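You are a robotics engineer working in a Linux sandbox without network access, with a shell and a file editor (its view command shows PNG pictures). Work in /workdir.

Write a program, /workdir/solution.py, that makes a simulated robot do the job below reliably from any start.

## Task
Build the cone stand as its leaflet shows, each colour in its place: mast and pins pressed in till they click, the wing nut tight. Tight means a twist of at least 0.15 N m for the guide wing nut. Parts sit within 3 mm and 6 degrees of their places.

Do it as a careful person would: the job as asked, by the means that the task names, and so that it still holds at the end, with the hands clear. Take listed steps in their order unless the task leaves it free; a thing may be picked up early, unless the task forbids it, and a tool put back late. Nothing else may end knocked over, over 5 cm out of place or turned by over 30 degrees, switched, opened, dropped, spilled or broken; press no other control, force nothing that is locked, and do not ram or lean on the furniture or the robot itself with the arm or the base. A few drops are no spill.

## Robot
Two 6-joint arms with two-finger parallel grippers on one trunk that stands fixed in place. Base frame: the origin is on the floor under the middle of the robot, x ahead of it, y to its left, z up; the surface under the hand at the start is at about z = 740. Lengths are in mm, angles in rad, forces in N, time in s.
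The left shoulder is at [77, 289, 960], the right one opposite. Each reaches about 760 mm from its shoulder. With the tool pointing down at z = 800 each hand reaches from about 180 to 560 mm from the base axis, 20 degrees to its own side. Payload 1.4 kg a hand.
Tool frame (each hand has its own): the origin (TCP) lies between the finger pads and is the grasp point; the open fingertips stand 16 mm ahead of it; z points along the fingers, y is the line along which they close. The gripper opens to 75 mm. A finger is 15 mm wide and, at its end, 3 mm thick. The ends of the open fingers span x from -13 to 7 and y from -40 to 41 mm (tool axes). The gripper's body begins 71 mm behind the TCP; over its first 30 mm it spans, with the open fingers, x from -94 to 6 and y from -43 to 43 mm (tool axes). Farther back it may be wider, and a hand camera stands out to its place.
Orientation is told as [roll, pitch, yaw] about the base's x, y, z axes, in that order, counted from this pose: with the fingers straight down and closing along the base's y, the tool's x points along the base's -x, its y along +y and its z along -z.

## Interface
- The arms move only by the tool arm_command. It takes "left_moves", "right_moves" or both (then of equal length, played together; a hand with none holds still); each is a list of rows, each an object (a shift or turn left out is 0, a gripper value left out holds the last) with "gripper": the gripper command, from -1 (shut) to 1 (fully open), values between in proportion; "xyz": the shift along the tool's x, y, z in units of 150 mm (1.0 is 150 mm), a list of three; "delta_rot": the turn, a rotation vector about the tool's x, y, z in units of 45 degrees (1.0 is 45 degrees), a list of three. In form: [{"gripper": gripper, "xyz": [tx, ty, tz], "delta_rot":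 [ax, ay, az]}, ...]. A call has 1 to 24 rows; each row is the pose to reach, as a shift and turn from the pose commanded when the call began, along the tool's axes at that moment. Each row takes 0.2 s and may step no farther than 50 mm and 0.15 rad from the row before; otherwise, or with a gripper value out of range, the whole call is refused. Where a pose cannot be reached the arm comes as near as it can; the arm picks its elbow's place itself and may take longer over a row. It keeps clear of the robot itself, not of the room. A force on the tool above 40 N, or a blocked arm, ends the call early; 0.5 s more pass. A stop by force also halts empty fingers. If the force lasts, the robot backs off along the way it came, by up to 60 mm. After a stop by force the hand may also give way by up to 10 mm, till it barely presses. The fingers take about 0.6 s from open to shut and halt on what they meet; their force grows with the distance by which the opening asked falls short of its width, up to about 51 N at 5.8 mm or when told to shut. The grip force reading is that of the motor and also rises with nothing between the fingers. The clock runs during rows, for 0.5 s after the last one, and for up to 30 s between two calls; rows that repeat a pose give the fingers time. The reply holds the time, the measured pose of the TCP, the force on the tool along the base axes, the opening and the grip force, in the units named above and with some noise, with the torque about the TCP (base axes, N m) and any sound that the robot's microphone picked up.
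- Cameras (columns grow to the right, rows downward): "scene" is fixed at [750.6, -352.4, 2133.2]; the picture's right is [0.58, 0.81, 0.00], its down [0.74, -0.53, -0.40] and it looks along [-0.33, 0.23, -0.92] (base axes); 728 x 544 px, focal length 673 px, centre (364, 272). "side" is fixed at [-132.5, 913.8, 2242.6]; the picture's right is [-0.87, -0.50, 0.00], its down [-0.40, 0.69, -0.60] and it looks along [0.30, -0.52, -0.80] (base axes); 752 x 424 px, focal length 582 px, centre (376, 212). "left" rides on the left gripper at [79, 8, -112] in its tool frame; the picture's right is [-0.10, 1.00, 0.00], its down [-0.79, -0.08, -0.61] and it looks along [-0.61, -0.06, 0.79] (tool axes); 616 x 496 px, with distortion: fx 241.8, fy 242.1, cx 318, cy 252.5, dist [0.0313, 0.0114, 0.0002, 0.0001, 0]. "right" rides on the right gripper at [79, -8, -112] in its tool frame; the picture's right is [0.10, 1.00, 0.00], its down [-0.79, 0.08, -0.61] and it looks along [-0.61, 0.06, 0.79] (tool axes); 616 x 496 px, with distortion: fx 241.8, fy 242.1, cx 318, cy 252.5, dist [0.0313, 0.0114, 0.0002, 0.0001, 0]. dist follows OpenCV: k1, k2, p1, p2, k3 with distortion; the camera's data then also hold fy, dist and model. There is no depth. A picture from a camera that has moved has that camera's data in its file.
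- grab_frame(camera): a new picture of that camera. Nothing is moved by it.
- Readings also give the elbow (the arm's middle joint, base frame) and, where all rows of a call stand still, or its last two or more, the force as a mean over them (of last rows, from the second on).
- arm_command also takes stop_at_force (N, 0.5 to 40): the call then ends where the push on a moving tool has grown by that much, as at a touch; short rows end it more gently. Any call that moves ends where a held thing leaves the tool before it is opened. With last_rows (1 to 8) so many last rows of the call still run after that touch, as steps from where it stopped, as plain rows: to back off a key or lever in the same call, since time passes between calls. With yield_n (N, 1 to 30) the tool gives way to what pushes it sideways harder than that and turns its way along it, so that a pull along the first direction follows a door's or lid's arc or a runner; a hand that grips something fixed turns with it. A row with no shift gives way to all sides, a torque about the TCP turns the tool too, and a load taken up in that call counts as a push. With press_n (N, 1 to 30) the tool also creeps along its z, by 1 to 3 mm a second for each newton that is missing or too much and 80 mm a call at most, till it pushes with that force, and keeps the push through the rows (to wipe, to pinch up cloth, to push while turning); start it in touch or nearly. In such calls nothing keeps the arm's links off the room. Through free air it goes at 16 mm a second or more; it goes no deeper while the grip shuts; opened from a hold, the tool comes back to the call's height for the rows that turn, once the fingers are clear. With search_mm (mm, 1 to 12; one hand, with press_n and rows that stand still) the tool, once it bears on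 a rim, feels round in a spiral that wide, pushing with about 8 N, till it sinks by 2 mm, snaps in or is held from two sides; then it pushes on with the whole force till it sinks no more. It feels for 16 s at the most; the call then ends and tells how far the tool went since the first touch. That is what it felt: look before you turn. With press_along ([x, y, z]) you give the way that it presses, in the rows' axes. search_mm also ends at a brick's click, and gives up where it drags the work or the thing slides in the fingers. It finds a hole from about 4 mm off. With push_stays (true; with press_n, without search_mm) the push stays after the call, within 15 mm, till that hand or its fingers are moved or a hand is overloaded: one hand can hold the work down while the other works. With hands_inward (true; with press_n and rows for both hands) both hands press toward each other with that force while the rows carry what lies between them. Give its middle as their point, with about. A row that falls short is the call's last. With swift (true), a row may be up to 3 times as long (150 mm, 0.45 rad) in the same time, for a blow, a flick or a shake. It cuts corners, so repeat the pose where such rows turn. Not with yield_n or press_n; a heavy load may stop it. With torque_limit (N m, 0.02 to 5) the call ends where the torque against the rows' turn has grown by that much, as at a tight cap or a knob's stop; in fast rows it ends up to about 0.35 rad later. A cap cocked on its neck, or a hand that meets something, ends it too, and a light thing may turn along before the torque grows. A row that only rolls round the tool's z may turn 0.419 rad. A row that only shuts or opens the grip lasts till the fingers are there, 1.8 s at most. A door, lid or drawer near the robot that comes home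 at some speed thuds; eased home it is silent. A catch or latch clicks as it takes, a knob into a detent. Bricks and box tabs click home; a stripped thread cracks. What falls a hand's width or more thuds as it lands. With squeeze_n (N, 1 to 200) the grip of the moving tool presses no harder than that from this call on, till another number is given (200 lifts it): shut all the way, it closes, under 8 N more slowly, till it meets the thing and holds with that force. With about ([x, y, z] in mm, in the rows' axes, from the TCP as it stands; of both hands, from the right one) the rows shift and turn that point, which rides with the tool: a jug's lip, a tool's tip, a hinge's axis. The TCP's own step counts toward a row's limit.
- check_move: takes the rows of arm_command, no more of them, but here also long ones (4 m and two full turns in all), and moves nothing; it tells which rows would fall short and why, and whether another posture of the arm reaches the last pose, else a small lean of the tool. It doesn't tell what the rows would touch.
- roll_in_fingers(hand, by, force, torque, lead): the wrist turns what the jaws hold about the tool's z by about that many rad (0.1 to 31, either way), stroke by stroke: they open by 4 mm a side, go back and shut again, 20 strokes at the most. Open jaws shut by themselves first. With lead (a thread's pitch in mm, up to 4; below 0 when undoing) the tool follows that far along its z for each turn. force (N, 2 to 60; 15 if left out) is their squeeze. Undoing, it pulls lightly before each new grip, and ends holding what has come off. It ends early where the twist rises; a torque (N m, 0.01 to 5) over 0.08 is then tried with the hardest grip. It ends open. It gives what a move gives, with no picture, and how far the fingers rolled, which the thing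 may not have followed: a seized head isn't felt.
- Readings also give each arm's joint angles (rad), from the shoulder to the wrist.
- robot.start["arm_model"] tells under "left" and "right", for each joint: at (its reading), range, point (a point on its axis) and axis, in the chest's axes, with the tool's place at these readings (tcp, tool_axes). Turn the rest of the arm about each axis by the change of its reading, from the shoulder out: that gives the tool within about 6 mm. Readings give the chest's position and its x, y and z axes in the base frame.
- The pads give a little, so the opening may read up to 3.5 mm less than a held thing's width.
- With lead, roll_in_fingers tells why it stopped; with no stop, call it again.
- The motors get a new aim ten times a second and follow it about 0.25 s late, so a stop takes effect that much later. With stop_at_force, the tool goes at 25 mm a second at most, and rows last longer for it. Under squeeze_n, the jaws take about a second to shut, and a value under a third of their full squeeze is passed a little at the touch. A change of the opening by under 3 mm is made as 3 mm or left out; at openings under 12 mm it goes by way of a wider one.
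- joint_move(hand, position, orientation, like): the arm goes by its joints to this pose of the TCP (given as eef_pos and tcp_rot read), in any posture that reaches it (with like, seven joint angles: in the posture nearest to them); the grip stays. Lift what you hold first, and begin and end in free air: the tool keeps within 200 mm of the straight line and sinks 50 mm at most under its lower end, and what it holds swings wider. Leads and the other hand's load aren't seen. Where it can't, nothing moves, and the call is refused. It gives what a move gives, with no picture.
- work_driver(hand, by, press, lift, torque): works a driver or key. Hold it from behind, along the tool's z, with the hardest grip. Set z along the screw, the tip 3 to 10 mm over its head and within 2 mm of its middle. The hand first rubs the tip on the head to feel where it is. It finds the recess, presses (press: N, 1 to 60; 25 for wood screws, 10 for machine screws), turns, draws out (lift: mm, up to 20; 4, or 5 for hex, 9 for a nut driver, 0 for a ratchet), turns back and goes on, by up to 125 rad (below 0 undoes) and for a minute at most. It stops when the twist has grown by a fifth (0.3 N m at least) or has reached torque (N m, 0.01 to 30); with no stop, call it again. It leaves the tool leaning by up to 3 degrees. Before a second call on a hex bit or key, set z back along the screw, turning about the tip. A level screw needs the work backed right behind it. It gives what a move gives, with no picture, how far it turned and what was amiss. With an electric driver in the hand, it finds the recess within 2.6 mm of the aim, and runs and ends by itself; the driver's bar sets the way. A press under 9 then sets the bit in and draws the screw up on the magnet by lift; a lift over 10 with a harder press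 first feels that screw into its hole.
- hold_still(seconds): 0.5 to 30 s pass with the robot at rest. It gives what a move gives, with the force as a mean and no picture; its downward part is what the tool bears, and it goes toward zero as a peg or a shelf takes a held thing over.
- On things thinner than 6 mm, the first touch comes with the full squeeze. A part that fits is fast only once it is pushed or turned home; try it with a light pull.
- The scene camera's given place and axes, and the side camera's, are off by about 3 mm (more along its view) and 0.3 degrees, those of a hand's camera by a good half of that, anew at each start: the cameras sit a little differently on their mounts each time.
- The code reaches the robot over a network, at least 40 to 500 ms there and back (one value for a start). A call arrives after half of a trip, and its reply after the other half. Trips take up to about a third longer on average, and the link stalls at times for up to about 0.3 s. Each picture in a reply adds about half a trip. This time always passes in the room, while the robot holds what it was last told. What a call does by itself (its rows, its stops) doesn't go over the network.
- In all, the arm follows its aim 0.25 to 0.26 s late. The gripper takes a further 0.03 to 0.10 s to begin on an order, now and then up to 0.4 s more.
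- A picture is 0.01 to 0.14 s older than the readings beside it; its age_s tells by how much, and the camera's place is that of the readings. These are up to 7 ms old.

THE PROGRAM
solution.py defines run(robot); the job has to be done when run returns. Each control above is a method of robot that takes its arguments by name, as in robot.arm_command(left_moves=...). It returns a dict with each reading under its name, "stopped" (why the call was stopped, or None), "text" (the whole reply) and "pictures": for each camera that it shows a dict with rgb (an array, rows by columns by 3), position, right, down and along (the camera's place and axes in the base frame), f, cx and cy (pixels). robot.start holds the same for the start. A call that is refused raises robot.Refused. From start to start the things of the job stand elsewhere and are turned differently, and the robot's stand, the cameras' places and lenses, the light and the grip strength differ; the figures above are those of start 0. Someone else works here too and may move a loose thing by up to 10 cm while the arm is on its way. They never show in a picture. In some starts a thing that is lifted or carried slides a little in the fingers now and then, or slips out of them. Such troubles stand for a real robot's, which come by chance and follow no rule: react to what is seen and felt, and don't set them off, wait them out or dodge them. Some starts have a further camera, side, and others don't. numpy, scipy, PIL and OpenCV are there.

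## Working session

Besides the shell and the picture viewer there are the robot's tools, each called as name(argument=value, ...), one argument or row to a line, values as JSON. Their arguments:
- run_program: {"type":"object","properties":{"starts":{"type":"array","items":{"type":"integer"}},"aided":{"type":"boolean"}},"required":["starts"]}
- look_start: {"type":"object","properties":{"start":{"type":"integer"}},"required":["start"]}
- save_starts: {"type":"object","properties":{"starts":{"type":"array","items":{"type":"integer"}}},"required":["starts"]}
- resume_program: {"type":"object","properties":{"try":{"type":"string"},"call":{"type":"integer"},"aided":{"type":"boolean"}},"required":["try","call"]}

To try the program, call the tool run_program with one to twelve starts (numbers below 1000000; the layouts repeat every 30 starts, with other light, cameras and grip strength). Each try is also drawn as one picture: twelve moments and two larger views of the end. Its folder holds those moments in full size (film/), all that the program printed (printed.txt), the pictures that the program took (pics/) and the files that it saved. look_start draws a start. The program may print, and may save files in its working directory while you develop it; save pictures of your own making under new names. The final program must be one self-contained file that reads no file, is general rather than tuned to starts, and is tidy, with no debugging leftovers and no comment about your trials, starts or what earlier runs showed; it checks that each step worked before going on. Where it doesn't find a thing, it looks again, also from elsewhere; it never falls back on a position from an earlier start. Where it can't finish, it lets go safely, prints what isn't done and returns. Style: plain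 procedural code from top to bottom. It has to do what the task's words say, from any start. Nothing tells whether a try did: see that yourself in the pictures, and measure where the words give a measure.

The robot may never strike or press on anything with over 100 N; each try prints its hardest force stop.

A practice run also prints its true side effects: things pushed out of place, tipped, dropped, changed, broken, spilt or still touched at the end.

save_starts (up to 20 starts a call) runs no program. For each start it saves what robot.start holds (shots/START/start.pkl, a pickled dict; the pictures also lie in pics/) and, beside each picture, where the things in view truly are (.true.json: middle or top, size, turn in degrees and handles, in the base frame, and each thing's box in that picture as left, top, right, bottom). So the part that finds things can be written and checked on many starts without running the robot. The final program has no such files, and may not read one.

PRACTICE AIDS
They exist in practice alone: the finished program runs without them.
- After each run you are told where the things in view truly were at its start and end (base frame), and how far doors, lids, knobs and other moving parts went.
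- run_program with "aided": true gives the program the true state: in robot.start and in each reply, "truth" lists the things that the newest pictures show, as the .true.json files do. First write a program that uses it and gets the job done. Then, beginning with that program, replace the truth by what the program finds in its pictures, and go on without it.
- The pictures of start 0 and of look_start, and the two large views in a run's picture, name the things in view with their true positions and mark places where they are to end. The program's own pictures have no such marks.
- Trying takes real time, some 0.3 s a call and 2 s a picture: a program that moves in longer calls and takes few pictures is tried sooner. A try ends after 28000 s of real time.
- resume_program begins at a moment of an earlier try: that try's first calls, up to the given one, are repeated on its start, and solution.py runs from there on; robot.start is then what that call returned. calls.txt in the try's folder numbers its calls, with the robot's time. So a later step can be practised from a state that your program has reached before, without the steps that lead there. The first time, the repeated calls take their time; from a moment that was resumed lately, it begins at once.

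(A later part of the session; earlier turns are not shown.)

```bash
cd /workdir; cat src/g_*.py src/i_*.py
```

```text
# ---------------------------------------------------------------- picking up

def set_grip(arm, opening, rows=1, **options):
    return command(arm, np.tile(arm.q + arm.lead, (rows, 1)), opening, **options)


def grasp_pose(hold):
    """The tool's pose for this hold, and whether the fingertips are on the floor in it."""
    how, T = hold.how, pose(hold.thing)
    tool = T @ hold.pick @ how.poses[hold.grip]
    lift = floor_lift(hold.thing, T, tool, how.openings[hold.grip])
    return shift(z=lift) @ tool, lift > 1


def find_load(arm, picture):
    """Follows a load that has slid far between the fingers, or has swung about the line between their tips."""
    thing, pivot = arm.load, shift(*arm.grip_point)
    x, z = np.mgrid[-24:25:2, -24:25:2].reshape(2, -1)
    angles = np.arange(-90, 91, 3) * DEG
    tried = np.vstack([shift(x, 0, z), pivot @ turn(Y, angles) @ inverse(pivot)]) @ thing.local
    handicaps = np.r_[np.minimum(np.hypot(x, z) / 50, 0.08), 0.14 + 0 * angles]
    skins = apply(tried, thing.model.skin)
    held = ((abs(skins[..., X] + 3) < 12) & (abs(skins[..., Z]) < 16) & (abs(skins[..., Y]) > 0.4 * arm.width - 2)).any(1)
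    mark_taken(picture, ())
    scores = match([picture], thing.model, pose(arm.tool) @ tried, 1.5) - handicaps - ~held
    log('  load %.2f' % scores.max(), show(tried[scores.argmax()] @ inverse(thing.local)))
    if handicaps[scores.argmax()] and scores.max() > 0.25:
        thing.local = tried[scores.argmax()]
        loosen(thing, doubt((2, 0, 2), (0, 3, 0)), inverse(thing.local) @ pivot)


def check_load(arm, picture=None):
    """Looks where the thing sits in the fingers, in which it may have slid, and at what lies round it."""
    thing, gripped = arm.load, inverse(arm.nominal)
    picture = picture or photograph(arm.hand)[0]
    loosen(thing, doubt((0.25, 0.1, 0.25), (0.1, 0.3, 0.2)), gripped)
    quality, amount = fit([picture], [thing], trial=True).get(thing, (1, 0))
    if quality < 0.6:
        kept = thing.local
        find_load(arm, picture)
        home_in(thing, [picture], doubt((3, 0.3, 3), (1, 5, 2)), gripped)
        if np.prod(fit([picture], [thing], trial=True).get(thing, (0, 0))) < quality * amount:
            thing.local = kept
    review([picture])
    log('in hand', show(thing.local @ gripped), sig(thing, arm.tool))


def close_on(hold):
    """Reaches for the thing, keeping an eye on it, and shuts the fingers on it."""
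    thing, arm, how = hold.thing, hold.arm, hold.how
    world.work = thing
    make_way(arm)
    arm.opening = opening = how.openings[hold.grip]
    planned, on_floor = grasp_pose(hold)
    travel(arm, joints_at(arm, planned @ shift(z=-REACH_IN)), opening)
    for back in (14, 2):
        picture, = photograph(arm.hand)
        seen = review([picture])
        log('moved', show(inverse(planned) @ grasp_pose(hold)[0]), sig(thing, arm.tool))
        if thing not in seen and not thing.built:
            lose(thing, 'is not where it was')
        if np.linalg.norm(pose_step(inverse(planned) @ grasp_pose(hold)[0]) / doubt(8, 10)) > 1:
            raise Trouble(f'the {thing.kind} has moved')
        glide(arm, grasp_pose(hold)[0] @ shift(z=-back))
    settle(arm, grasp_pose(hold)[0], np.zeros(3), np.array([1.8, 1.8, how.leeway]))
    if on_floor:
        glide(arm, shift(z=-2) @ grasp_pose(hold)[0], 3, touching=True)
    arm.width, arm.nominal = how.widths[hold.grip], inverse(how.poses[hold.grip])
    arm.grip_point = np.array([0, 0, how.aheads[hold.grip]])
    log('off', show(inverse(grasp_pose(hold)[0]) @ pose(arm.tool)))
    set_grip(arm, how.pinch, squeeze_n=how.squeeze)


def draw_back(arm, opening):
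    """Opens the fingers and draws them straight back or, if the arm cannot do that, more upward."""
    set_grip(arm, opening)
    ends = shift(*(REACH_IN * unit(np.linspace(-pose(arm.tool)[:3, Z], (0, 0, 1), 4))).T) @ pose(arm.tool)
    glide(arm, ends[np.argmax(np.minimum(reach_room(arm, ends), -0.01))], 7)


def grasp(hold):
    thing, arm, how = hold.thing, hold.arm, hold.how
    close_on(hold)
    if not -4 < arm.opening - (how.pinch or arm.width) < 2.5:
        draw_back(arm, how.openings[hold.grip])
        lose(thing, 'was missed by the fingers')
    arm.load, thing.model = thing, MODELS.get('held ' + thing.kind, thing.model)
    attach(thing, arm.tool, hold.pick)
    loosen(thing, doubt((0.4, 3, 0.4), (5, 0.5, 3)), inverse(arm.nominal))
    return arm


def pick_up(hold):
    """Lifts the thing clear, and farther if it has slid down in the fingers on the way."""
    thing, arm = hold.thing, grasp(hold)
    wanted = middle_of(thing)[Z] + lift_for(thing)
    glide(arm, shift(z=lift_for(thing)) @ pose(arm.tool), 5)
    thing.perch, thing.caught = None, False
    assume(thing, arm.tool, arm.nominal, doubt((50, 0.3, 50), (0.7, 90, 1)), inverse(arm.nominal))
    check_load(arm)
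    if middle_of(thing)[Z] < wanted - 8:
        glide(arm, shift(z=wanted - middle_of(thing)[Z]) @ pose(arm.tool), 5)
        check_load(arm)


def let_go(arm):
    """Eases off, opens the fingers and draws them back."""
    push(arm, 0)
    thing, arm.load = arm.load, None
    attach(thing, None)
    thing.model = MODELS[thing.kind]
    draw_back(arm, arm.width + LET_GO)
    return thing


def lay_down(arm, T):
    travel(arm, joints_at(arm, shift(z=20) @ T @ inverse(arm.load.local)))
    check_load(arm)
    for height in (6, -1):
        glide(arm, shift(z=height) @ T @ inverse(arm.load.local), 4, touching=height < 0)
    return let_go(arm)


def hold_for_laying(arm, T):
    return present_hold(arm, T, HANDLING[arm.load.kind].alike, [shift(z=25)], 0.5)


def put_away(arm):
    """Lays the load on the first free spot that the hand can bring it to."""
    for spot in free_spots(arm.load):
        for T, *_ in resting_poses(arm.load, spot):
            hold = hold_for_laying(arm, T)
            if hold:
                return lay_down(arm, T @ hold.turn)
    raise Trouble(f'there is no place to lay the {arm.load.kind} down')


def take(seat):
    """Gets a part into a hand that can bring it to the seat, by way of the table if need be.
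    Returns the arm, and notes in the seat by which turn it suits the grip."""
    for _ in range(4):
        if not any(arm.load for arm in world.arms.values()):
            hold = plan_pick(take_stock(seat.kind), seat)
            log('PLAN', seat.kind, hold.arm.hand, hold.grip, '%.1f' % hold.cost, show(grasp_pose(hold)[0]))
            pick_up(hold)
        arm = next(arm for arm in world.arms.values() if arm.load)
        onward = present_hold(arm, seat_pose(seat), seat.turns[arm.hand], seat.moves, 0)
        if onward:
            seat.turn = onward.turn
            return arm
        plans = (plan_stop(arm.load, lambda T, _: hold_for_laying(arm, T), seat, caution) for caution in (1, 0.5, 0))
        hold, T = next(filter(None, plans), (None, None))
        if not hold:
            break
        log('STOP', show(T))
        thing = lay_down(arm, T @ hold.turn)
        thing.last_seen = middle_of(thing)
        examine(thing, thing.last_seen, 30)
    raise Trouble(f'no good grip on the {seat.kind}')


# ---------------------------------------------------------------- putting in place

def tool_over(arm, seat, height, aside=(0, 0)):
    """The tool's pose that holds its load so high over the seat."""
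    return seat_pose(seat) @ shift(*aside, height) @ seat.turn @ inverse(arm.load.local)


def tip_of(thing):
    return np.array([[0, 0, thing.model.skin[:, Z].min()]])


def offset_from(seat, thing):
    """Where the thing's lower end is, counted from where it belongs."""
    return (apply(inverse(seat_pose(seat)) @ pose(thing), tip_of(thing)) - tip_of(thing))[0]


def aim(arm, seat, height, aside=(0, 0), slack=0.8):
    settle(arm, tool_over(arm, seat, height, aside), apply(arm.load.local, tip_of(arm.load))[0], np.array([slack, slack, 2.5]))


# A soft arm slides forward as it meets something, so the tries close round a seat begin behind it.
ASIDE = np.vstack([[0, 0, 0], 1.4 * round_about(6)[[3, 4, 2, 5, 1, 0]],
                   2.8 * round_about(10)[[5, 7, 3, 6, 4, 8, 2, 9, 1, 0]]])[:, :2] - (0.6, 0)


def hover(arm, seat):
    """Brings the load over its seat, and down to just above where it enters."""
    height = HANDLING[seat.kind].entry
    make_way(arm)
    travel(arm, joints_at(arm, tool_over(arm, seat, height + 16)))
    for above, slack in ((8, 3.0), (4, HANDLING[seat.kind].slack)):
        check_load(arm)
        log('rel', offset_from(seat, arm.load), sig(arm.load, seat.parent))
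        if np.linalg.norm(offset_from(seat, arm.load)[:2]) > 25:
            raise Trouble('the stand has moved')
        aim(arm, seat, height + above, ASIDE[0], slack)
    checkpoint('above ' + arm.load.kind)


def watch(arm):
    """Has the other hand's camera look at the load's lower end from the side."""
    point = apply(pose(arm.load), tip_of(arm.load))[0]
    own = unit(pose(world.cameras[arm.hand])[:3, 3] - point)
    picture = look_at(world.arms[OTHER[arm.hand]], point, 150, [own], steep=0.4)
    if picture:
        check_load(arm, picture)


def sink(arm, seat, aside, force, bottom=-1.0):
    """Slides the load down as far as a push of this force takes it. Returns its height over the seat."""
    height, drift = offset_from(seat, arm.load)[Z], aside
    entry = HANDLING[seat.kind].entry
    drop = max(height - entry, 1.5) + 2.5
    while height > bottom:
        drop = min(height - bottom + 3, drop)
        glide(arm, tool_over(arm, seat, height - drop, aside + np.clip((drift - aside) / 2, -1, 1)), 4, touching=True)
        free = height - offset_from(seat, arm.load)[Z] > 0.6 * drop
        if not free:
            push(arm, force, 1)
        if not free and force > 5:
            push(arm, 0)
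        before, (*drift, height) = height, offset_from(seat, arm.load)
        drop = 5 if height > entry - 4 else 15 if free and height > 25 else 10
        log('   sink', np.r_[drift, height])
        if before - height < 2:
            break
    return height


def lower(arm, seat, enough, force=3.0, bottom=-1.0):
    """Lowers the load to its seat. Where it catches, it is lifted a little and tried again close by."""
    droop = arm.droop
    height = sink(arm, seat, ASIDE[0], force, bottom)
    for count, aside in enumerate(ASIDE):
        set_droop(arm, droop)
        if height < enough:
            return make_way(arm)
        glide(arm, shift(z=5) @ pose(arm.tool), 4, touching=True)
        if count in (0, 7):
            loosen(seat.parent, doubt(0, (0.7, 0.7, 0)) * (seat.parent is not world.base))
            watch(arm)
            log('rel', offset_from(seat, arm.load), sig(arm.load, seat.parent))
        aim(arm, seat, offset_from(seat, arm.load)[Z], aside, 0.6)
        height = sink(arm, seat, aside, force, bottom)
    draw_out(arm, seat)
    raise Trouble(f'the {seat.kind} does not go into its place')


def draw_out(arm, seat):
    glide(arm, shift(z=HANDLING[seat.kind].entry + 12 - offset_from(seat, arm.load)[Z]) @ pose(arm.tool), 5)


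def find_caught(thing, seat, pictures):
    """Looks for a part that has caught somewhere over its seat, so that it can be taken off again."""
    heights = np.repeat(np.arange(2, HANDLING[seat.kind].entry + 8, 2.0), 150)
    steps = world.random.normal(size=(len(heights), 6)) * doubt((2, 2, 1), (10, 10, 0))
    tried = shift(z=heights) @ seat.local @ step_pose(steps)
    for picture in pictures:
        mark_taken(picture, ())
    put(thing, tried[match(pictures, thing.model, pose(seat.parent) @ tried, 2).argmax()], doubt(1, 3), seat.parent)
    score = home_in(thing, pictures, doubt(1.5, (5, 5, 1)))
    quality, amount = fit(pictures[-1:], [thing]).get(thing, (0, 0))
    log('CAUGHT?', '%.2f/%.0f' % (quality, amount), show(inverse(seat_pose(seat)) @ pose(thing)))
    attach(thing, None)
    thing.caught = score > 0.25 and quality > 0.53 and amount > 20
    return thing.caught


def confirm(arm, thing, seat, clicked=False):
    """Checks that the thing has come to rest in its seat: by its edges in one picture, or else by its colour in several.
    From then on it is a landmark."""
    sigmas = doubt((0.4, 0.4, 0.5), 1) if clicked else doubt((2, 2, 4), 0.7) if seat.kind in CONE_COLOURS else doubt((0.6, 0.6, 4), 1.5)
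    pictures, colours, clear_view = [], [], False
    for steep in (None, 0.8, 0.5):
        put(thing, seat.local, sigmas, seat.parent)
        picture = look_from_near(middle_of(thing), 170, steep=steep) if steep else photograph(arm.hand)[0]
        if not picture:
            continue
        mark_taken(picture, ())
        pictures.append(picture)
        colours.append(colour_match(picture, thing.model, pose(thing)[None])[0])
        home_in(thing, [picture], sigmas)
        quality, amount = fit([picture]).get(thing, (0, 0))
        log('CONFIRM', thing.kind, '%.2f/%.0f %.2f' % (quality, amount, colours[-1]), show(inverse(seat_pose(seat)) @ pose(thing)), sig(thing, seat.parent))
        if quality > 0.53 and amount > 20 and np.linalg.norm(offset_from(seat, thing)) < 5:
            break
        clear_view |= amount > 60
    else:
        if (clear_view or np.mean(colours) < -0.1) and not clicked:
            if find_caught(thing, seat, pictures):
                raise Trouble(f'the {seat.kind} has caught on its way down')
            lose(thing, 'has not come to rest in its place')
        put(thing, seat.local, sigmas, seat.parent)
    thing.built, thing.perch = True, None
    return thing


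def after_slip(seat):
    """Looks after a part that has left the fingers over its seat. Returns the part if it has slid into place."""
    (arm, thing), world.slip = world.slip, None
    if np.linalg.norm((thing.last_seen - seat_pose(seat)[:3, 3])[:2]) > 20:
        return None
    draw_back(arm, arm.width + LET_GO)
    if thing.kind in ('mast', 'pin', 'nut'):
        thing.perch = Record(parent=seat.parent, local=shift(z=5) @ seat.local @ seat.turn)
        return None
    return confirm(arm, thing, seat)


# ---------------------------------------------------------------- the steps

def press_home(arm, seat, clicks):
    """Presses ever harder till one more click is heard."""
    for force in (13, 17, 21, 25, 29, 33):
        if world.clicks > clicks or push(arm, force)['stopped']:
            break
        if world.clicks == clicks and offset_from(seat, arm.load)[Z] < -13:
            push(arm, 0)
            draw_out(arm, seat)
            check_load(arm)
            raise Trouble(f'the {seat.kind} has given way in the fingers')


def press_in(seat):
    """Mast and pins. One that does not click is left standing in its socket, and pressed again with a fresh grip."""
    arm = take(seat)
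    hover(arm, seat)
    clicks = world.clicks
    lower(arm, seat, 0.72 * HANDLING[seat.kind].entry, 8, 5)
    for count in range(3):
        press_home(arm, seat, clicks)
        thing = let_go(arm)
        if world.clicks > clicks:
            return confirm(arm, thing, seat, clicked=True)
        checkpoint('no click')
        thing.perch = Record(parent=seat.parent, local=shift(z=5) @ seat.local)
        put_on_perch(thing)
        if count < 2:
            arm = grasp(plan_pick([thing], seat))
            world.variety += 0.4
    raise Trouble(f'the {seat.kind} does not click')


def slip_on(seat):
    """Parts that only have to be slid down to their seat."""
    how = HANDLING[seat.kind]
    low = make_seat(seat.kind, seat.parent, shift(z=how.short) @ seat.local)
    arm = take(low)
    hover(arm, low)
    if how.short:
        glide(arm, tool_over(arm, low, 11), 8)
        check_load(arm)
        aim(arm, low, 8, ASIDE[0])
    elif how is SPOOL:
        lower(arm, low, how.enough, bottom=13)
        check_load(arm)
        aim(arm, low, 5)
    lower(arm, low, how.enough, bottom=1 if how is SPOOL else -1)
    thing = confirm(arm, let_go(arm), seat)
    if how is SPOOL and world.variety < 1 and np.linalg.norm((middle_of(thing) - middle_of(seat.parent))[:2]) > 2.4:
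        attach(thing, None)
        thing.built, thing.caught = False, True
        raise Trouble(f'the {seat.kind} cone stands off the middle')
    return thing


def slide_collar(seat):
    """The hand can only follow the collar down the mast if it leans well back. So it lets the collar turn in a light grip."""
    collar = next(thing for thing in world.things if thing.kind == 'collar')
    leaning = np.array([hold[0] for hold in grips([(0, 0, 9)], range(56, 80, 2), 10, 26, 0)])
    top = make_seat('collar', seat.parent, shift(z=COLLAR_SLIDE) @ seat.local)

    def way_down(arm, T, spin, stop):
        """The leaning grip with the most room from the top of the mast to so high over the seat, or None."""
        costs = holds_at(arm, collar, T @ shift(z=stop), spin[None], shift(z=np.linspace(20, COLLAR_SLIDE - stop, 5)),
                         leaning, np.full(len(leaning), 26 + LET_GO), 0.5).costs
        return leaning[costs.argmin()] if np.isfinite(costs.min()) else None

    for stop in (0, 15, 30, 60):
        top.turns = {hand: np.array([spin for spin in spins(4) if way_down(arm, seat_pose(seat), spin, stop) is not None])
                     for hand, arm in world.arms.items()}
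        if any(np.isfinite(holds.costs).any() for holds in seat_holds(collar, top, 0.5).values()):
            break
    arm = take(top)
    hover(arm, top)
    lower(arm, top, 8, 5)
    low = make_seat('collar', seat.parent, shift(z=stop) @ seat.local)
    low.turn = top.turn
    grip = way_down(arm, seat_pose(seat), low.turn, stop)
    if grip is None:
        draw_out(arm, top)
        raise Trouble('no room to lead the collar down')
    log('stop', stop, 'grip', show(grip), 'had', show(inverse(collar.local)))
    set_grip(arm, 0, squeeze_n=4)
    pivot = shift(*arm.grip_point)
    lean = pose_step(collar.local @ grip)[4]
    glide(arm, pose(arm.tool) @ pivot @ turn(Y, lean) @ inverse(pivot), 5, touching=True)
    collar.local, arm.nominal = pivot @ turn(Y, -lean) @ inverse(pivot) @ collar.local, inverse(grip)
    loosen(collar, doubt((1.5, 0, 1.5), (0, 3, 0)), grip)
    check_load(arm)
    log('rel', offset_from(low, collar))
    checkpoint('pivoted')
    lower(arm, low, 25)
    return confirm(arm, let_go(arm), seat)


COLLAR_SLIDE = 156.0


# ---------------------------------------------------------------- the job

def do(step, kind, parent, x, y, z):
    """Carries out a step and returns the part. After a mishap it begins anew, with more and more variety in the choice of grips."""
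    seat, world.shyness = make_seat(kind, parent, shift(x, y, z)), 0.0
    for attempt in range(8):
        world.variety = 0.4 * attempt
        try:
            return (world.slip and after_slip(seat)) or step(seat)
        except Trouble as trouble:
            print(f'{kind}: {trouble}')
            log('TROUBLE', trouble)
            checkpoint('trouble')
    raise Trouble(f'the {kind} is not in its place')


def build():
    base = world.base
    mast = do(press_in, 'mast', base, 75, 0, 11)
    do(slide_collar, 'collar', mast, 0, 0, 34)
    pins = [do(press_in, 'pin', base, 0, y, 20) for y in PIN_PLACES]
    for kinds, height in ((('dish',) * 3, 8), (('pad',) * 3, 11), (('holder',) * 3, 24), (CONE_COLOURS, 17)):
        for kind, pin in zip(kinds, pins):
            do(slip_on, kind, pin, 0, 0, height)
    do(slip_on, 'guide', mast, 0, 0, MAST_LENGTH)
    do(slip_on, 'washer', mast, 0, 0, MAST_LENGTH + 12)
    do(screw_on, 'nut', mast, 0, 0, MAST_LENGTH + 14)


def run(robot):
    set_up(robot)
    try:
        survey()
        build()
        print('The cone stand is built.')
    except Trouble as trouble:
        print(f'Not done: {trouble}, and the steps after it are left out.')
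    for arm in sorted(world.arms.values(), key=lambda arm: arm.load is None):
        try:
            if arm.load:
                put_away(arm)
            fold(arm)
        except Trouble as trouble:
            print(f'The {arm.hand} hand is not clear: {trouble}.')
```

```bash
cd /workdir; cat src/d_*.py
```

```text
# ---------------------------------------------------------------- room to move

def gaps_to(thing, centres, radii):
    """The gap between a thing and each ball."""
    shape = thing.model
    local = apply(inverse(pose(thing)), centres)
    gaps = np.linalg.norm(local - shape.middle, axis=-1) - shape.radius
    near = gaps - radii < 40
    gaps[near] = np.maximum.reduceat(local[near] @ shape.planes[:, :3].T - shape.planes[:, 3], shape.firsts, 1).min(1)
    return gaps - radii


def hand_gaps(arm, tools, opening, skip=(), other=True, berth=5.0):
    """The room round the hand and arm at each of these reachable tool poses. All but the fingers get a berth.
    The robot keeps the hand off its trunk by the readings, so these need room, too."""
    balls, joints = hand_balls(arm.hand, opening), joints_at(arm, tools)
    as_read = apply(links(arm.hand, readings_for(arm, joints), shift(*SHOULDER[arm.hand]))[6], balls[:, :3])
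    trunk_gaps = gaps_to(*known('trunk'), as_read, balls[:, 3]).min(1) + 8 - 3.5 * berth - world.shyness
    balls[2 * len(FINGER_BALLS):, 3] += berth
    frames = true_links(arm, joints)
    hand, (centres, radii) = apply(tools, balls[:, :3]), arm_balls(frames)
    own = np.concatenate([apply(frames[0], COLUMN), apply(frames[1], LINK_BALLS[1][:, :3])], 1)
    gaps = (np.linalg.norm(hand[:, ::-3, None] - own[:, None], axis=3).min(2) - balls[::-3, 3]).min(1) - 62
    centres, radii = np.concatenate([hand, centres], 1), np.r_[balls[:, 3], radii + berth]
    return np.min([gaps, trunk_gaps, ball_gaps(arm, centres, radii, skip, other)], 0)


def ball_gaps(arm, centres, radii, skip=(), other=True):
    gaps = np.full(len(centres), 40.0)
    low, high = centres.min((0, 1)) - 100, centres.max((0, 1)) + 100
    for thing in known():
        middle = apply(pose(thing), thing.model.middle[None])[0]
        if thing not in skip and np.linalg.norm(np.clip(middle, low, high) - middle) < thing.model.radius:
            gaps = np.minimum(gaps, gaps_to(thing, centres, radii).min(1))
    if other:
        others, sizes = robot_balls(world.arms[OTHER[arm.hand]])
        for centre, size in zip(others, sizes):
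            if (centre > low).all() and (centre < high).all():
                gaps = np.minimum(gaps, (np.linalg.norm(centres - centre, axis=2) - radii).min(1) - size - 8)
    return gaps


def path_gaps(arm, joints):
    """The room round the arm and what it holds at each of these true joint angles."""
    tools = true_links(arm, joints)[6] @ arm.tool.local
    load = arm.load
    gaps = hand_gaps(arm, tools, arm.opening, (load,))
    if load:
        gaps = np.minimum(gaps, ball_gaps(arm, apply(tools @ load.local, load.model.skin), 0.0, (load,)))
    return gaps


def reach_room(arm, tools):
    """The joints need room both as they read and as they stand. Where a stretched elbow makes the two differ much,
    the arm's errors no longer follow their model."""
    read = readings_for(arm, joints_at(arm, tools))
    real = solve_joints(arm.hand, inverse(shift(*SHOULDER[arm.hand])) @ tools @ inverse(arm.tool.local))
    return np.fmin(np.minimum(joint_room(read), joint_room(real) + 0.025), 0.3 - (read - real)[..., 2])


def between(arm, a, b, step, turn_step):
    """Joint angles from a to b, so many that the tool and wrist step no farther than given."""
    tools = links(arm.hand, np.linspace(a, b, 13))[6]
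    steps = pose_step(inverse(tools[:-1]) @ tools[1:])
    count = 12 * max(np.linalg.norm(steps[:, :3], axis=1).max() / step, np.linalg.norm(steps[:, 3:], axis=1).max() / turn_step)
    return np.linspace(a, b, int(max(count, abs(b - a).max() / turn_step)) + 2)[1:]


def route(arm, goal, margin=18.0):
    """Corners, as true joint angles, of a free way to the goal. Close to its ends less room will do."""
    start = true_joints(arm, arm.q)
    ends = np.array([start, goal])
    end_tools, end_gaps = links(arm.hand, ends)[6], path_gaps(arm, ends)

    def free(a, b):
        joints = between(arm, a, b, 14, 0.07)
        apart = inverse(end_tools)[:, None] @ links(arm.hand, joints)[6]
        distances = np.linalg.norm(apart[..., :3, 3], axis=-1) + 40 * np.linalg.norm(apart[..., :3, :3] - np.eye(3), axis=(2, 3))
        return (path_gaps(arm, joints) > np.minimum(margin, (end_gaps[:, None] - 2 + 0.15 * distances).min(0))).all()

    def exits(end, tool):
        count = 50
        rises = world.random.uniform((-150, -60, 0), (40, 60, 220), (count, 3)) * np.linspace(0.25, 1.2, count)[:, None]
        rises[:4] = (0, 0, 40), (0, 0, 90), (-30, 0, 150), -80 * tool[:3, Z]
        pitches = world.random.uniform(0, 0.6, count) * (np.arange(count) >= 4)
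        joints = np.vstack([np.r_[end[0], PARKED[1:]], solve_joints(arm.hand, shift(*rises.T) @ tool @ turn(Y, -pitches))])
        joints = joints[joint_room(joints) > 0.03]
        return joints[path_gaps(arm, joints) > margin / 2][:20]

    if free(start, goal):
        return [goal]
    nodes = np.vstack([ends, exits(start, end_tools[0]), exits(goal, end_tools[1])])
    lengths = np.linalg.norm(nodes[:, None] - nodes, axis=2) + 0.3
    lengths[0, 1] = lengths[1, 0] = np.inf
    cleared, failures = np.zeros(lengths.shape, bool), np.zeros(len(nodes))
    for _ in range(120):
        distances, previous = dijkstra(lengths + ~cleared * (failures[:, None] + failures), indices=1, return_predecessors=True)
        if np.isinf(distances[0]):
            break
        way = [0]
        while way[-1] != 1:
            way.append(previous[way[-1]])
        for i, j in zip(way, way[1:]):
            if not (cleared[i, j] or free(nodes[i], nodes[j])):
                lengths[i, j] = lengths[j, i] = np.inf
                failures[[i, j]] += 0.3
                break
            cleared[i, j] = cleared[j, i] = True
        else:
            return list(nodes[way[1:]])
    return None


# ---------------------------------------------------------------- moving

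FRICTION = np.array([[0.26, 0.1, 0.1, 0.3, 0.36, 0.28], [0, 0.065, 0.045, 0.15, 0, 0]]) * DEG  # idle, and per N m of load
STIFFNESS = np.array([80.0, 80, 80, 10, 10, 10])  # N m per rad
PARKED = np.array([-1.4, -0.5, 1.75, 1.0, np.pi / 2, 0.0])


def in_short_steps(arm, commands):
    """Steps that are too long for one row are halved."""
    chain = np.vstack([arm.q + arm.lead, commands])
    tools = links(arm.hand, chain)[6]
    steps = pose_step(inverse(tools[:-1]) @ tools[1:])
    long = (np.linalg.norm(steps[:, :3], axis=1) > 48) | (np.linalg.norm(steps[:, 3:], axis=1) > 0.145)
    if not long.any():
        return commands
    return in_short_steps(arm, np.insert(commands, np.flatnonzero(long), (chain[:-1] + chain[1:])[long] / 2, 0))


def rows_for(arm, commands, opening=None):
    """The rows of a call for these joint angles."""
    steps = pose_step(inverse(links(arm.hand, arm.q + arm.lead)[6]) @ links(arm.hand, commands)[6])
    rows = [{'xyz': (step[:3] / 150).tolist(), 'delta_rot': (step[3:] / (np.pi / 4)).tolist()} for step in steps]
    if opening is not None:
        rows[0]['gripper'] = float(np.clip(opening / 37.5 - 1, -1, 1))
    return rows


def lose(thing, why):
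    thing.last_seen, thing.misses = pose(thing)[:3, 3], 2
    thing.local, thing.parent, thing.model, thing.caught = None, None, MODELS[thing.kind], False
    for arm in world.arms.values():
        arm.load = None if arm.load is thing else arm.load
    raise Trouble(f'the {thing.kind} {why}')


def command(arm, commands, opening=None, **options):
    """One call. The lead is how far the command lies beyond the readings."""
    commands = in_short_steps(arm, commands)[:24]
    try:
        reply = note(world.robot.arm_command(**{arm.hand + '_moves': rows_for(arm, commands, opening)}, **options))
    except world.robot.Refused as refusal:
        raise Trouble(f'a move of the {arm.hand} arm was refused ({refusal})')
    world.clicks += 'snap' in reply['text'] or 'click' in reply['text']
    world.shyness += 3 * ("robot's body" in reply['text'])
    short = re.search(r'out of reach.*?row (\d+)', reply['text'])
    last = min(int(short.group(1)), len(commands)) - 1 if short else -1
    arm.lead = np.zeros(6) if reply['stopped'] else np.clip(commands[last], JOINT_LOW, JOINT_HIGH) - arm.q
    reply['stopped'] = reply['stopped'] or bool(short)
    arm.droop = arm.droop * (not reply['stopped'])
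    if arm.load and arm.opening < 0.4 * arm.width:
        world.slip = arm, arm.load
        lose(arm.load, 'has left the fingers')
    return reply


def bearing(arm, q, force):
    """How far each soft joint must be commanded ahead for the gripped point to push straight down with that force."""
    lever = links(arm.hand, q)[6][:3, :3] @ arm.grip_point
    return jacobian(arm.hand, q).T @ np.r_[0, 0, -force, np.cross(lever, (0, 0, -force))] / 1000 / STIFFNESS


def set_droop(arm, droop):
    """Counts so much of the way from the readings to the command as droop, and the rest as lead."""
    arm.lead, arm.droop = arm.lead + arm.droop - droop, droop


def play(arm, joints, opening=None, touching=False, force=0.0, far=False, **options):
    """Leads the arm through true joint angles, a row each, making up for friction and play. Ends at a stop.
    In free air, most of what the arm then falls short by is put down to its droop, but only a little of it close to the work."""
    for part in np.array_split(joints, 1 + (len(joints) - 1) // 20):
        before, slack, commands = true_joints(arm, arm.q), arm.slack, []
        frictions = FRICTION[0] + FRICTION[1] * abs(weight_torques(arm.hand, part))
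        lead = arm.lead
        for wanted, reading, friction in zip(part, readings_for(arm, part), frictions):
            lead = np.clip(lead + 3 * (wanted - before), -friction, friction)
            slack = np.clip(slack + (wanted - before) / (0.1 * DEG), -1, 1)
            commands.append(reading + lead + arm.errors[2] * (slack - arm.slack) + bearing(arm, reading, force))
            before = wanted
        reply = command(arm, np.array(commands), opening, **options)
        if reply['stopped']:
            arm.lead *= touching
            break
        if far:
            arm.lead, arm.droop = 0.7 * lead + 0.3 * arm.lead, np.zeros(6)
        elif not touching:
            set_droop(arm, np.clip(arm.droop + 0.7 * (arm.lead - lead), -2 * friction, 2 * friction))
    return reply


def push(arm, force, drop=0.0):
    """Pushes straight down from where the tool is, or from so much lower."""
    goal = arm.q + np.linalg.solve(jacobian(arm.hand, arm.q), (0, 0, -drop, 0, 0, 0)) + bearing(arm, arm.q, force)
    count = min(len(between(arm, arm.q + arm.lead, goal, 12, 0.05)), 20)
    return command(arm, np.vstack([np.linspace(arm.q + arm.lead, goal, count + 1)[1:], goal, goal]))


def travel(arm, goal, opening=None):
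    """Goes through free air to true joint angles."""
    for _ in range(3):
        corners = None if np.isnan(goal).any() else route(arm, goal) or route(arm, goal, 12) or route(arm, goal, 7)
        if corners is None:
            raise Trouble(f'no free way for the {arm.hand} arm')
        legs = [between(arm, a, b, 36, 0.11) for a, b in zip([true_joints(arm, arm.q)] + corners, corners)]
        if not play(arm, np.vstack([np.vstack([leg, leg[-1]]) for leg in legs]), opening, far=True)['stopped']:
            return
    raise Trouble(f'the {arm.hand} arm is held up')


def glide(arm, T, step=10.0, **options):
    """Moves the tool straight to T, or as far that way as the arm reaches."""
    here = pose(arm.tool)
    way = pose_step(inverse(here) @ T)
    count = int(max(np.linalg.norm(way[:3]) / step, np.linalg.norm(way[3:]) / (0.006 * step))) + 1
    joints = joints_at(arm, blend(here, T, np.arange(1, count + 1) / count))
    joints = joints[np.cumprod(joint_room(readings_for(arm, joints)) > -0.04) > 0]
    if not len(joints):
        raise Trouble(f'the {arm.hand} arm cannot reach')
    return play(arm, np.vstack([joints, joints[-1]]), **options)


def settle(arm, T, point, slack, tries=4):
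    """Glides to T again and again till a point of the tool is within the slack, given along the base's axes."""
    for _ in range(tries):
        off = apply(pose(arm.tool), point[None])[0] - apply(T, point[None])[0]
        log('      off', off)
        if np.linalg.norm(off / slack) < 1:
            return True
        glide(arm, T, 5)
    return False


def fold(arm, swing=-0.35):
    """Folds the arm up, swung outward at least so far."""
    if arm.q[0] > swing + 0.1 or abs(arm.q - PARKED)[1:].max() > 0.2:
        travel(arm, np.r_[swing, PARKED[1:]])


def make_way(arm):
    fold(world.arms[OTHER[arm.hand]])


# ---------------------------------------------------------------- looking

def sight_lines_free(eyes, points, arm):
    """For each eye, the share of the points that neither a thing nor this arm hides."""
    starts, ends = np.repeat(eyes, len(points), 0), np.tile(points, (len(eyes), 1))
    hidden = np.any([hidden_by(thing, starts, ends, 0.5) for thing in known()], 0)
    rays = ends - starts
    for centre, radius in zip(*robot_balls(arm)):
        nearest = np.clip(np.sum(rays * (centre - starts), 1) / np.sum(rays * rays, 1), 0, 1)
        hidden |= np.linalg.norm(starts + nearest[:, None] * rays - centre, axis=1) < radius
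    return 1 - hidden.reshape(len(eyes), -1).mean(1)


def view_poses(arm, point, distances, pitches):
    """Tool poses from which the hand's camera has the point in the clear part of its picture."""
    yaws, pitches, distances, rises = (a.ravel() for a in np.meshgrid(np.arange(0, 360, 15) * DEG, np.array(pitches) * DEG,
                                                                    distances, (0.25, 0.6)))
    seen = apply(world.cameras[arm.hand].local, unit(np.c_[0 * rises, -rises, 1 + 0 * rises]) * distances[:, None])
    tools = tool_pose(point, yaws, pitches) @ shift(*-seen.T)
    return tools[reach_room(arm, tools) > 0.08]


def look_at(arm, point, distance=200.0, unlike=(), steep=1.0):
    """Takes a picture of the place from a free spot, if it can from another direction than the given ones."""
    tools = view_poses(arm, point, distance * np.array([1, 1.25, 1.6]), (-15, 0, 15, 30, 45, 60))
    if not len(tools):
        return None
    eyes = (tools @ world.cameras[arm.hand].local)[:, :3, 3]
    sights = unit(eyes - point)
    joints = joints_at(arm, tools)
    costs = (np.linalg.norm(eyes - point, axis=1) / distance + 1.5 * abs(steep - sights[:, Z]) + 0.15 * abs(joints - arm.q).max(1)
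             - 2 * sight_lines_free(eyes, point + 12 * round_about(4) + (0, 0, 25 * (steep == 1)), world.arms[OTHER[arm.hand]]))
    for direction in unlike:
        costs += 3 * np.maximum(abs(sights @ direction) - 0.5, 0) ** 2 + 6 * np.maximum(sights @ direction - 0.85, 0)
    order = np.argsort(costs)[:200]
    for i in order[path_gaps(arm, joints[order]) > 25][:4]:
        if route(arm, joints[i]):
            travel(arm, joints[i])
            picture, = photograph(arm.hand)
            aim_roughly(picture)
            picture.direction = sights[i]
            return picture
    return None
```

```bash
cd /workdir; sed -n 1,400p src/c_*.py
```

```text
# ---------------------------------------------------------------- the filter: arms, cameras and things

ARM_GUESS = np.array([[0, 0.3, 0.1, 0, 0, 0], [0, 0.05, 0, 0.4, 0.9, 0], [0.12, 0.04, 0.01, 0.02, 0.04, 0.03], [0] * 6]) * DEG
ARM_DOUBT = np.array([[0.4, 0.5, 0.5, 2.5, 2, 2], [0.001, 0.02, 0.04, 0.1, 0.35, 0.1], [0.03] * 6, [0.05, 0.05, 0.06, 0.08, 0.08, 0.08]]) * DEG
PLAY = np.array([0.15, 0.06, 0.04, 0.03, 0.08, 0.04]) * DEG


def doubt(along, about):
    """Six standard deviations from mm and degrees."""
    return np.r_[np.broadcast_to(along, 3), np.broadcast_to(about, 3) * DEG]


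def reserve(sigmas):
    count = len(world.cov)
    world.cov = np.pad(world.cov, (0, len(sigmas)))
    world.cov[count:, count:] = np.diag(np.square(sigmas))
    return slice(count, count + len(sigmas))


def add_frame(local, sigmas, parent=None, **fields):
    frame = Record(local=local, parent=parent, slot=reserve(sigmas), **fields)
    world.frames.append(frame)
    return frame


def add_thing(kind, local=None, sigmas=np.zeros(6), parent=None):
    """Something with a shape. It has no pose till it is found."""
    thing = add_frame(local, sigmas, parent, kind=kind, model=MODELS[kind], built=False, last_seen=None, perch=None, misses=0, caught=False)
    world.things.append(thing)
    return thing


def known(*kinds):
    return [thing for thing in world.things if thing.local is not None and (thing.kind in kinds or not kinds)]


def put(thing, local, sigmas, parent=None):
    """Forgets what was known of the thing's pose and starts anew."""
    thing.local, thing.parent = local, parent
    world.cov[thing.slot], world.cov[:, thing.slot] = 0, 0
    loosen(thing, sigmas)


def loosen(thing, sigmas, about=np.eye(4)):
    """Adds doubt to the thing's pose, in the axes of a frame that sits at about in it."""
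    spread = carry_over(inverse(about)) * sigmas
    world.cov[thing.slot, thing.slot] += spread @ spread.T


def error_terms(arm, q):
    """What each row of an arm's errors is multiplied by: offset, sag, play, the rest."""
    return np.stack([1 + 0 * q, weight_torques(arm.hand, q), -arm.slack + 0 * q, 1 + 0 * q], -2)


def true_joints(arm, q):
    return q + np.sum(error_terms(arm, q) * arm.errors, -2)


def readings_for(arm, joints):
    """What the joints read when they truly stand at these angles."""
    q = 2 * joints - true_joints(arm, joints)
    return q + joints - true_joints(arm, q)


def true_links(arm, joints):
    return links(arm.hand, joints, arm.shoulder.local)


def joints_at(arm, T):
    """The true joint angles that put the tool at T."""
    return solve_joints(arm.hand, inverse(arm.shoulder.local) @ T @ inverse(arm.tool.local))


def pose(frame):
    if frame is None:
        return np.eye(4)
    if frame in world.arms.values():
        return true_links(frame, true_joints(frame, frame.q))[6]
    return pose(frame.parent) @ frame.local


def sway(frame):
    """How the frame moves, in its own axes, with each unknown of the filter."""
    if frame is None:
        return np.zeros((6, len(world.cov)))
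    if frame in world.arms.values():
        local = inverse(frame.shoulder.local) @ pose(frame)
        out = carry_over(local) @ sway(frame.shoulder)
        J = np.kron(np.eye(2), local[:3, :3].T) @ jacobian(frame.hand, true_joints(frame, frame.q))
        out[:, frame.slot] = np.hstack([J * term for term in error_terms(frame, frame.q)])
        return out
    out = carry_over(frame.local) @ sway(frame.parent)
    out[:, frame.slot] += np.eye(6)
    return out


def correct(change):
    for arm in world.arms.values():
        arm.errors = arm.errors + change[arm.slot].reshape(4, 6)
    for frame in world.frames:
        if frame.local is not None:
            frame.local = frame.local @ step_pose(change[frame.slot])


def tie(thing, rows):
    """Makes the error of the thing's pose the one that these rows give."""
    world.cov[thing.slot] = rows @ world.cov
    world.cov[:, thing.slot] = world.cov @ rows.T


def attach(thing, parent, alike=np.eye(4)):
    """From now on the thing moves with that parent. Its own axes may be turned by a turn that leaves it alike."""
    local = inverse(pose(parent)) @ pose(thing) @ alike
    tie(thing, carry_over(alike) @ sway(thing) - carry_over(local) @ sway(parent))
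    thing.local, thing.parent = local, parent


def assume(thing, other, local, sigmas, about=np.eye(4)):
    """Takes in that the thing sits at local in the other frame, as far as these doubts go in the axes at about."""
    now = inverse(pose(other)) @ pose(thing)
    rows = carry_over(about) @ (sway(thing) - carry_over(now) @ sway(other))
    gain = world.cov @ rows.T @ np.linalg.inv(rows @ world.cov @ rows.T + np.diag(np.square(sigmas)))
    correct(gain @ pose_step(inverse(now @ about) @ local @ about))
    world.cov -= gain @ rows @ world.cov
    world.cov = (world.cov + world.cov.T) / 2


def put_seen(thing, T, sigmas, camera):
    """Like put, for a thing that this camera saw lying on the table: it shares the camera's error."""
    ray = T[:3, 3] - pose(camera)[:3, 3]
    level = np.diag([1.0, 1, 1, 0, 0, 1])
    level[:3, Z] -= ray / ray[Z]
    to_base = np.kron(np.eye(2), T[:3, :3])
    thing.local, thing.parent = T, None
    tie(thing, to_base.T @ level @ to_base @ carry_over(inverse(pose(camera)) @ T) @ sway(camera))
    loosen(thing, sigmas)


def note_joints(arm, q):
    """Takes in a reading of the joints. What is known of the arm's lesser errors fades as it moves."""
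    moved_by = q - arm.q
    arm.slack = np.clip(arm.slack + moved_by / PLAY, -1, 1)
    kept = np.exp(-np.linalg.norm(moved_by) / 0.6 - np.minimum(abs(moved_by) / (0.5 * DEG), 1) * 0.1)
    rest = slice(arm.slot.stop - 6, arm.slot.stop)
    arm.errors[3] *= kept
    world.cov[rest] *= kept[:, None]
    world.cov[:, rest] *= kept
    world.cov[rest, rest] += np.diag((1 - kept ** 2) * ARM_DOUBT[3] ** 2)
    arm.q, arm.lead = q, arm.lead - moved_by


def note(reply):
    """Takes in the readings of a reply."""
    for hand, arm in world.arms.items():
        T = shift(*np.subtract(reply[hand + '_eef_pos'], SHOULDER[hand]))
        T[:3, :3] = Rotation.from_euler('xyz', reply[hand + '_tcp_rot']).as_matrix() @ turn(Y, np.pi)[:3, :3]
        q = solve_joints(hand, T)
        note_joints(arm, np.delete(reply[hand + '_joint angles'], 2) if np.isnan(q).any() else q)
        arm.opening = float(reply[hand + '_width'])
        arm.force = np.array(reply[hand + '_ft_force'], float)
        arm.moment = np.array(reply[hand + '_moment'], float)
        for side, tip in zip((1, -1), arm.fingers):
            tip.local = shift(y=side * arm.opening / 2) @ np.diag([1.0, side, 1, 1])
    return reply


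def given_pose(data):
    u, _, v = np.linalg.svd(np.array([data['right'], data['down'], data['along']]).T)
    T = shift(*data['position'])
    T[:3, :3] = u @ v
    return T


def set_up(robot):
    world.__dict__.update(robot=robot, cov=np.zeros((0, 0)), frames=[], things=[], arms={}, cameras={},
                          random=np.random.default_rng(0), variety=0.0, shyness=0.0, clicks=0, slip=None)
    for hand in SIDE:
        arm = Record(hand=hand, q=np.delete(robot.start[hand + '_joint angles'], 2), slack=np.zeros(6),
                     lead=np.zeros(6), droop=np.zeros(6), errors=ARM_GUESS.copy(), slot=reserve(ARM_DOUBT.ravel()),
                     load=None, grip_point=np.zeros(3))
        arm.shoulder = add_frame(shift(*SHOULDER[hand]) @ turn(Y, -0.9 * DEG), doubt((10, 6, 3), (0.3, 0.5, 0.3)))
        arm.tool = add_frame(shift(-1.1, 0, 2.1), doubt(0.7, (0.2, 0.3, 0.4)), arm)
        arm.fingers = [Record(model=MODELS['finger'], kind='finger') for _ in range(2)]
        world.arms[hand] = arm
    note(robot.start)
    for name, data in robot.start['pictures'].items():
        if name in SIDE:
            arm = world.arms[name]
            mount = inverse(links(name, arm.q, shift(*SHOULDER[name]))[6]) @ given_pose(data)
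            world.cameras[name] = add_frame(inverse(arm.tool.local) @ mount, doubt((1.5, 1.5, 3), 0.2), arm.tool, gain=None, mount=mount)
            assume(arm.tool, None, links(name, arm.q, shift(*SHOULDER[name]))[6], doubt((5, 6, 5), 90))
        else:
            world.cameras[name] = add_frame(given_pose(data), doubt(3.0, 0.25), gain=None)
    add_thing('trunk', np.eye(4))


# ---------------------------------------------------------------- pictures

TABLE_RGB = np.array([92.0, 108.0, 133.0])
COLOURS = {  # mean and spread of log(red / green), log(blue / green) and log brightness
    'table': ((-0.15, 0.2, 4.68), (0.03, 0.04, 0.35)),
    'base': ((-0.065, -0.02, 4.8), (0.03, 0.04, 0.45)),
    'wood': ((0.16, -0.28, 4.7), (0.045, 0.08, 0.4)),
    'cream': ((-0.01, -0.08, 5.2), (0.03, 0.045, 0.35)),
    'paper': ((-0.02, 0.02, 5.1), (0.03, 0.04, 0.4)),
    'red': ((1.0, 0.09, 4.33), (0.25, 0.12, 0.5)),
    'green': ((-0.6, -0.32, 4.5), (0.17, 0.1, 0.5)),
    'gold': ((0.25, -0.72, 4.45), (0.08, 0.2, 0.5)),
    'blue': ((-0.27, 0.53, 4.15), (0.1, 0.11, 0.5)),
    'white': ((-0.04, 0.03, 4.9), (0.03, 0.035, 0.45)),
    'black': ((-0.04, 0.08, 3.8), (0.06, 0.09, 0.3)),
    'brass': ((0.22, -0.7, 4.3), (0.08, 0.18, 0.7)),
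}


def project(picture, points):
    """Pixels of points given in the camera's frame."""
    lens = picture.lens
    flat = points[..., :2] / np.maximum(points[..., 2:], 1)
    square = np.minimum(np.sum(flat * flat, -1, keepdims=True), 4)
    return flat * (1 + lens.k[0] * square + lens.k[1] * square ** 2) * lens.f + lens.centre


def read_at(image, pixels):
    columns = np.clip(pixels[..., 0] + 0.5, 0, image.shape[1] - 1).astype(int)
    return image[np.clip(pixels[..., 1] + 0.5, 0, image.shape[0] - 1).astype(int), columns]


def in_sight(picture, points, pixels):
    """Inside the picture and not behind the robot."""
    return (points[..., Z] > 25) & (points[..., Z] < read_at(picture.depth, pixels))


def hidden_by(thing, eyes, points, shrink):
    """Which lines of sight pass through the thing."""
    T = inverse(pose(thing))
    eyes, rays = apply(T, eyes + 0 * points), (points - eyes) @ T[:3, :3].T
    shape = thing.model
    nearest = np.clip(np.sum(rays * (shape.middle - eyes), 1) / np.sum(rays * rays, 1), 0, 1)
    close = np.linalg.norm(eyes + rays * nearest[:, None] - shape.middle, axis=1) < shape.radius
    toward = rays[close] @ shape.planes[:, :3].T
    meets = (shape.planes[:, 3] - shrink - eyes[close] @ shape.planes[:, :3].T) / np.where(abs(toward) < 1e-9, 1e-9, toward)
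    enters = np.maximum.reduceat(np.where(toward < 0, meets, 0), shape.firsts, 1)
    leaves = np.minimum.reduceat(np.where(toward > -1e-9, meets, 1), shape.firsts, 1)
    close[close] = (np.maximum(enters, 0) < np.minimum(leaves, 1)).any(1)
    return close


def robot_balls(arm):
    frames = true_links(arm, true_joints(arm, arm.q))
    balls = hand_balls(arm.hand, arm.opening)
    centres, radii = arm_balls(frames)
    return np.vstack([apply(pose(arm.tool), balls[:, :3]), centres]), np.r_[balls[:, 3], radii]


def robot_depth(picture):
    """For each pixel, the depth from which on the robot hides things. The border counts as hidden."""
    depth = np.full(picture.rgb.shape[:2], np.inf, np.float32)
    centres, radii = (np.concatenate(part) for part in zip(*map(robot_balls, world.arms.values())))
    centres = apply(inverse(picture.pose), centres)
    for i in np.argsort(-centres[:, Z]):
        x, y, z = centres[i]
        if z > radii[i] + 12 and np.hypot(x, y) < 1.7 * z + radii[i]:
            size = (radii[i] + 1.0) * picture.lens.f[0] * np.linalg.norm(centres[i]) / z ** 2 + 1
            cv2.circle(depth, [int(v) for v in project(picture, centres[i]).round()], int(size + 0.5), z - radii[i], -1)
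    depth[:4], depth[-4:], depth[:, :4], depth[:, -4:] = 0, 0, 0, 0
    return depth


def tints(rgb):
    logs = np.log(rgb + 8)
    return np.stack([logs[..., 0] - logs[..., 1], logs[..., 2] - logs[..., 1], logs.mean(-1)], -1)


def balance(picture):
    """Gains that give the table top, the commonest colour on the table's plane, its usual look."""
    camera = picture.camera
    tables = known('table')
    x, y = np.meshgrid(np.linspace(-1, 1, 36), np.linspace(-1, 1, 36))
    grid = np.c_[x.ravel(), y.ravel(), 0 * x.ravel()]
    spots = apply(pose(tables[0]), grid * (400, 410, 0) + (415, -425, 0)) if tables else grid * (320, 380, 0) + (540, -30, TABLE)
    seen = apply(inverse(picture.pose), spots)
    pixels = project(picture, seen)
    free = in_sight(picture, seen, pixels)
    for thing in known():
        free[free] = ~hidden_by(thing, picture.pose[:3, 3], spots[free] + (0, 0, 1), -6 * (thing.kind != 'table'))
    if free.sum() < 30:
        return camera.gain if camera.gain is not None else np.ones(3)
    colours = read_at(cv2.blur(picture.rgb, (3, 3)), pixels[free])
    scaled = tints(colours) / (0.035, 0.045, 0.35)
    alike = max(cKDTree(scaled).query_ball_point(scaled[::3], 1), key=len)
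    camera.gain = TABLE_RGB / np.maximum(np.median(colours[alike], 0), 5)
    return camera.gain


def develop(name, data):
    lens = Record(f=np.array([data['f'], data.get('fy', data['f'])]), centre=np.array([data['cx'], data['cy']]),
                  k=data.get('dist', (0, 0)))
    camera = world.cameras[name]
    if name in SIDE:
        q = solve_joints(name, inverse(shift(*SHOULDER[name])) @ given_pose(data) @ inverse(camera.mount))
        if abs(q - world.arms[name].q).max() > 0.8 * DEG:
            note_joints(world.arms[name], q)
    picture = Record(name=name, camera=camera, lens=lens, pose=pose(camera), rgb=data['rgb'].astype(np.float32), maps={})
    picture.depth = robot_depth(picture)
    picture.rgb *= balance(picture).astype(np.float32)
    picture.tints = tints(cv2.GaussianBlur(picture.rgb, (0, 0), 0.6))
    return picture


def photograph(*names):
    return [develop(name, world.robot.grab_frame(camera=name)['pictures'][name]) for name in names]


def oddness(picture):
    """Bare metal has no colour of its own: it is what stands out from the floor round it."""
    half = int(np.clip(30 * picture.lens.f[0] / (picture.pose[Z, 3] - TABLE), 5, 45))
    floor = tints(cv2.medianBlur(np.clip(picture.rgb, 0, 255).astype(np.uint8), 2 * half + 1).astype(np.float32))
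    change = (picture.tints - floor) / np.float32((0.07, 0.09, 0.25))
    contrast = np.sum(np.square(change), -1)
    shaded = np.maximum(likeness(picture, 'wood'), 0.8 * likeness(picture, 'table')) * np.clip(2 - change[..., 2], 0.4, 1)
    coloured = np.max([likeness(picture, 'red'), likeness(picture, 'green'), 0.8 * shaded], 0)
    return contrast ** 2 / (1 + contrast ** 2) * (1 - coloured)


def likeness(picture, colour, blur=0):
    """For each pixel, from 0 to 1, how well it has that colour."""
    if (colour, blur) not in picture.maps:
        if blur:
            alike = cv2.GaussianBlur(likeness(picture, colour), (0, 0), blur)
        elif colour.startswith('not '):
            alike = 1 - likeness(picture, colour[4:])
        elif colour == 'chrome':
            alike = likeness(picture, 'steel')
        elif colour == 'steel':
            alike = oddness(picture)
        else:
            mean, spread = np.array(COLOURS[colour], np.float32)
            alike = 1 / (1 + (np.sum(np.square((picture.tints - mean) / spread), -1) / 6) ** 3)
        picture.maps[colour, blur] = alike
    return picture.maps[colour, blur]


def grain(picture, blur=0):
    """Edges as vectors of twice their angle, of length 1 on a clear edge."""
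    if blur not in picture.maps:
        if blur:
            picture.maps[blur] = cv2.GaussianBlur(grain(picture), (0, 0), blur) * np.float32(np.hypot(1, 0.9 * blur))
        else:
            gx, gy = (cv2.Scharr(picture.rgb, -1, dx, 1 - dx) / 32 for dx in (1, 0))
            peak = cv2.dilate(np.sum(gx * gx + gy * gy, -1), np.ones((3, 3))) + 60
            picture.maps[blur] = np.dstack([np.sum(gx * gx - gy * gy, -1), np.sum(2 * gx * gy, -1)]) / peak[..., None]
    return picture.maps[blur]


def outline(shape, eye, stride=1):
    """Edge samples (point, step) for one or many places of the eye, and which of them face it."""
    edges = shape.edges[::stride]
    sight = unit(eye[..., None, :] - edges[:, :3])
    samples = [np.broadcast_to(edges[:, :6] * (1, 1, 1, stride, stride, stride), eye.shape[:-1] + (len(edges), 6))]
    facing = [np.maximum(np.sum(sight * edges[:, 6:9], -1), np.sum(sight * edges[:, 9:], -1)) > 0.12]
    for z0, r0, z1, r1 in shape.cones:
        count = int(np.clip((z1 - z0) / 1.5 / stride, 2, 40))
        u = (np.arange(count) + 0.5) / count
        cosine = (r0 + (r1 - r0) * (eye[..., Z] - z0) / (z1 - z0)) / np.maximum(np.hypot(eye[..., X], eye[..., Y]), 1e-6)
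        for side in (1, -1):
            angle = np.arctan2(eye[..., Y], eye[..., X]) + side * np.arccos(np.clip(cosine, -1, 1))
            out = np.stack([np.cos(angle), np.sin(angle), 0 * angle], -1)[..., None, :]
            foot, rise = r0 * out + (0, 0, z0), (r1 - r0) * out + (0, 0, z1 - z0)
            samples.append(np.concatenate([foot + u[:, None] * rise, rise / count + 0 * u[:, None]], -1))
            facing.append(np.repeat((abs(cosine) < 0.98)[..., None], count, -1))
    return np.concatenate(samples, -2), np.concatenate(facing, -1)


def in_lots(function, poses):
    """Keeps the arrays small."""
    return np.concatenate([function(lot) for lot in np.array_split(poses, 1 + len(poses) // 300)])


def colour_match(picture, shape, poses, blur=0, most=60):
    """For each pose, from -1 to 1, whether the shape's faces have their colours. Chrome that mirrors the floor looks like it."""
    views = inverse(picture.pose) @ poses
    eyes = inverse(views)[:, None, :3, 3]
    total, weight = 0, 1e-6
    for colour, spots in shape.paint.items():
        spots = spots[::1 + len(spots) // most]
        sight = unit(eyes - spots[:, :3])
        facing = np.sum(sight * spots[:, 3:], -1)
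        rising = np.sum((2 * facing[..., None] * spots[:, 3:] - sight) * poses[:, None, Z, :3], -1)
        facing = np.clip(facing, 0, 0.6) * (np.clip(0.5 + 3 * rising, -0.3, 1) if colour == 'chrome' else 1)
        points = apply(views, spots[:, :3])
        pixels = project(picture, points)
        counts = facing * in_sight(picture, points, pixels) * ~read_at(picture.taken, pixels)
        total = total + np.sum(counts * (2 * read_at(likeness(picture, colour, blur), pixels) - 1), 1)
        weight = weight + abs(facing).sum(1)
    return total / weight
```

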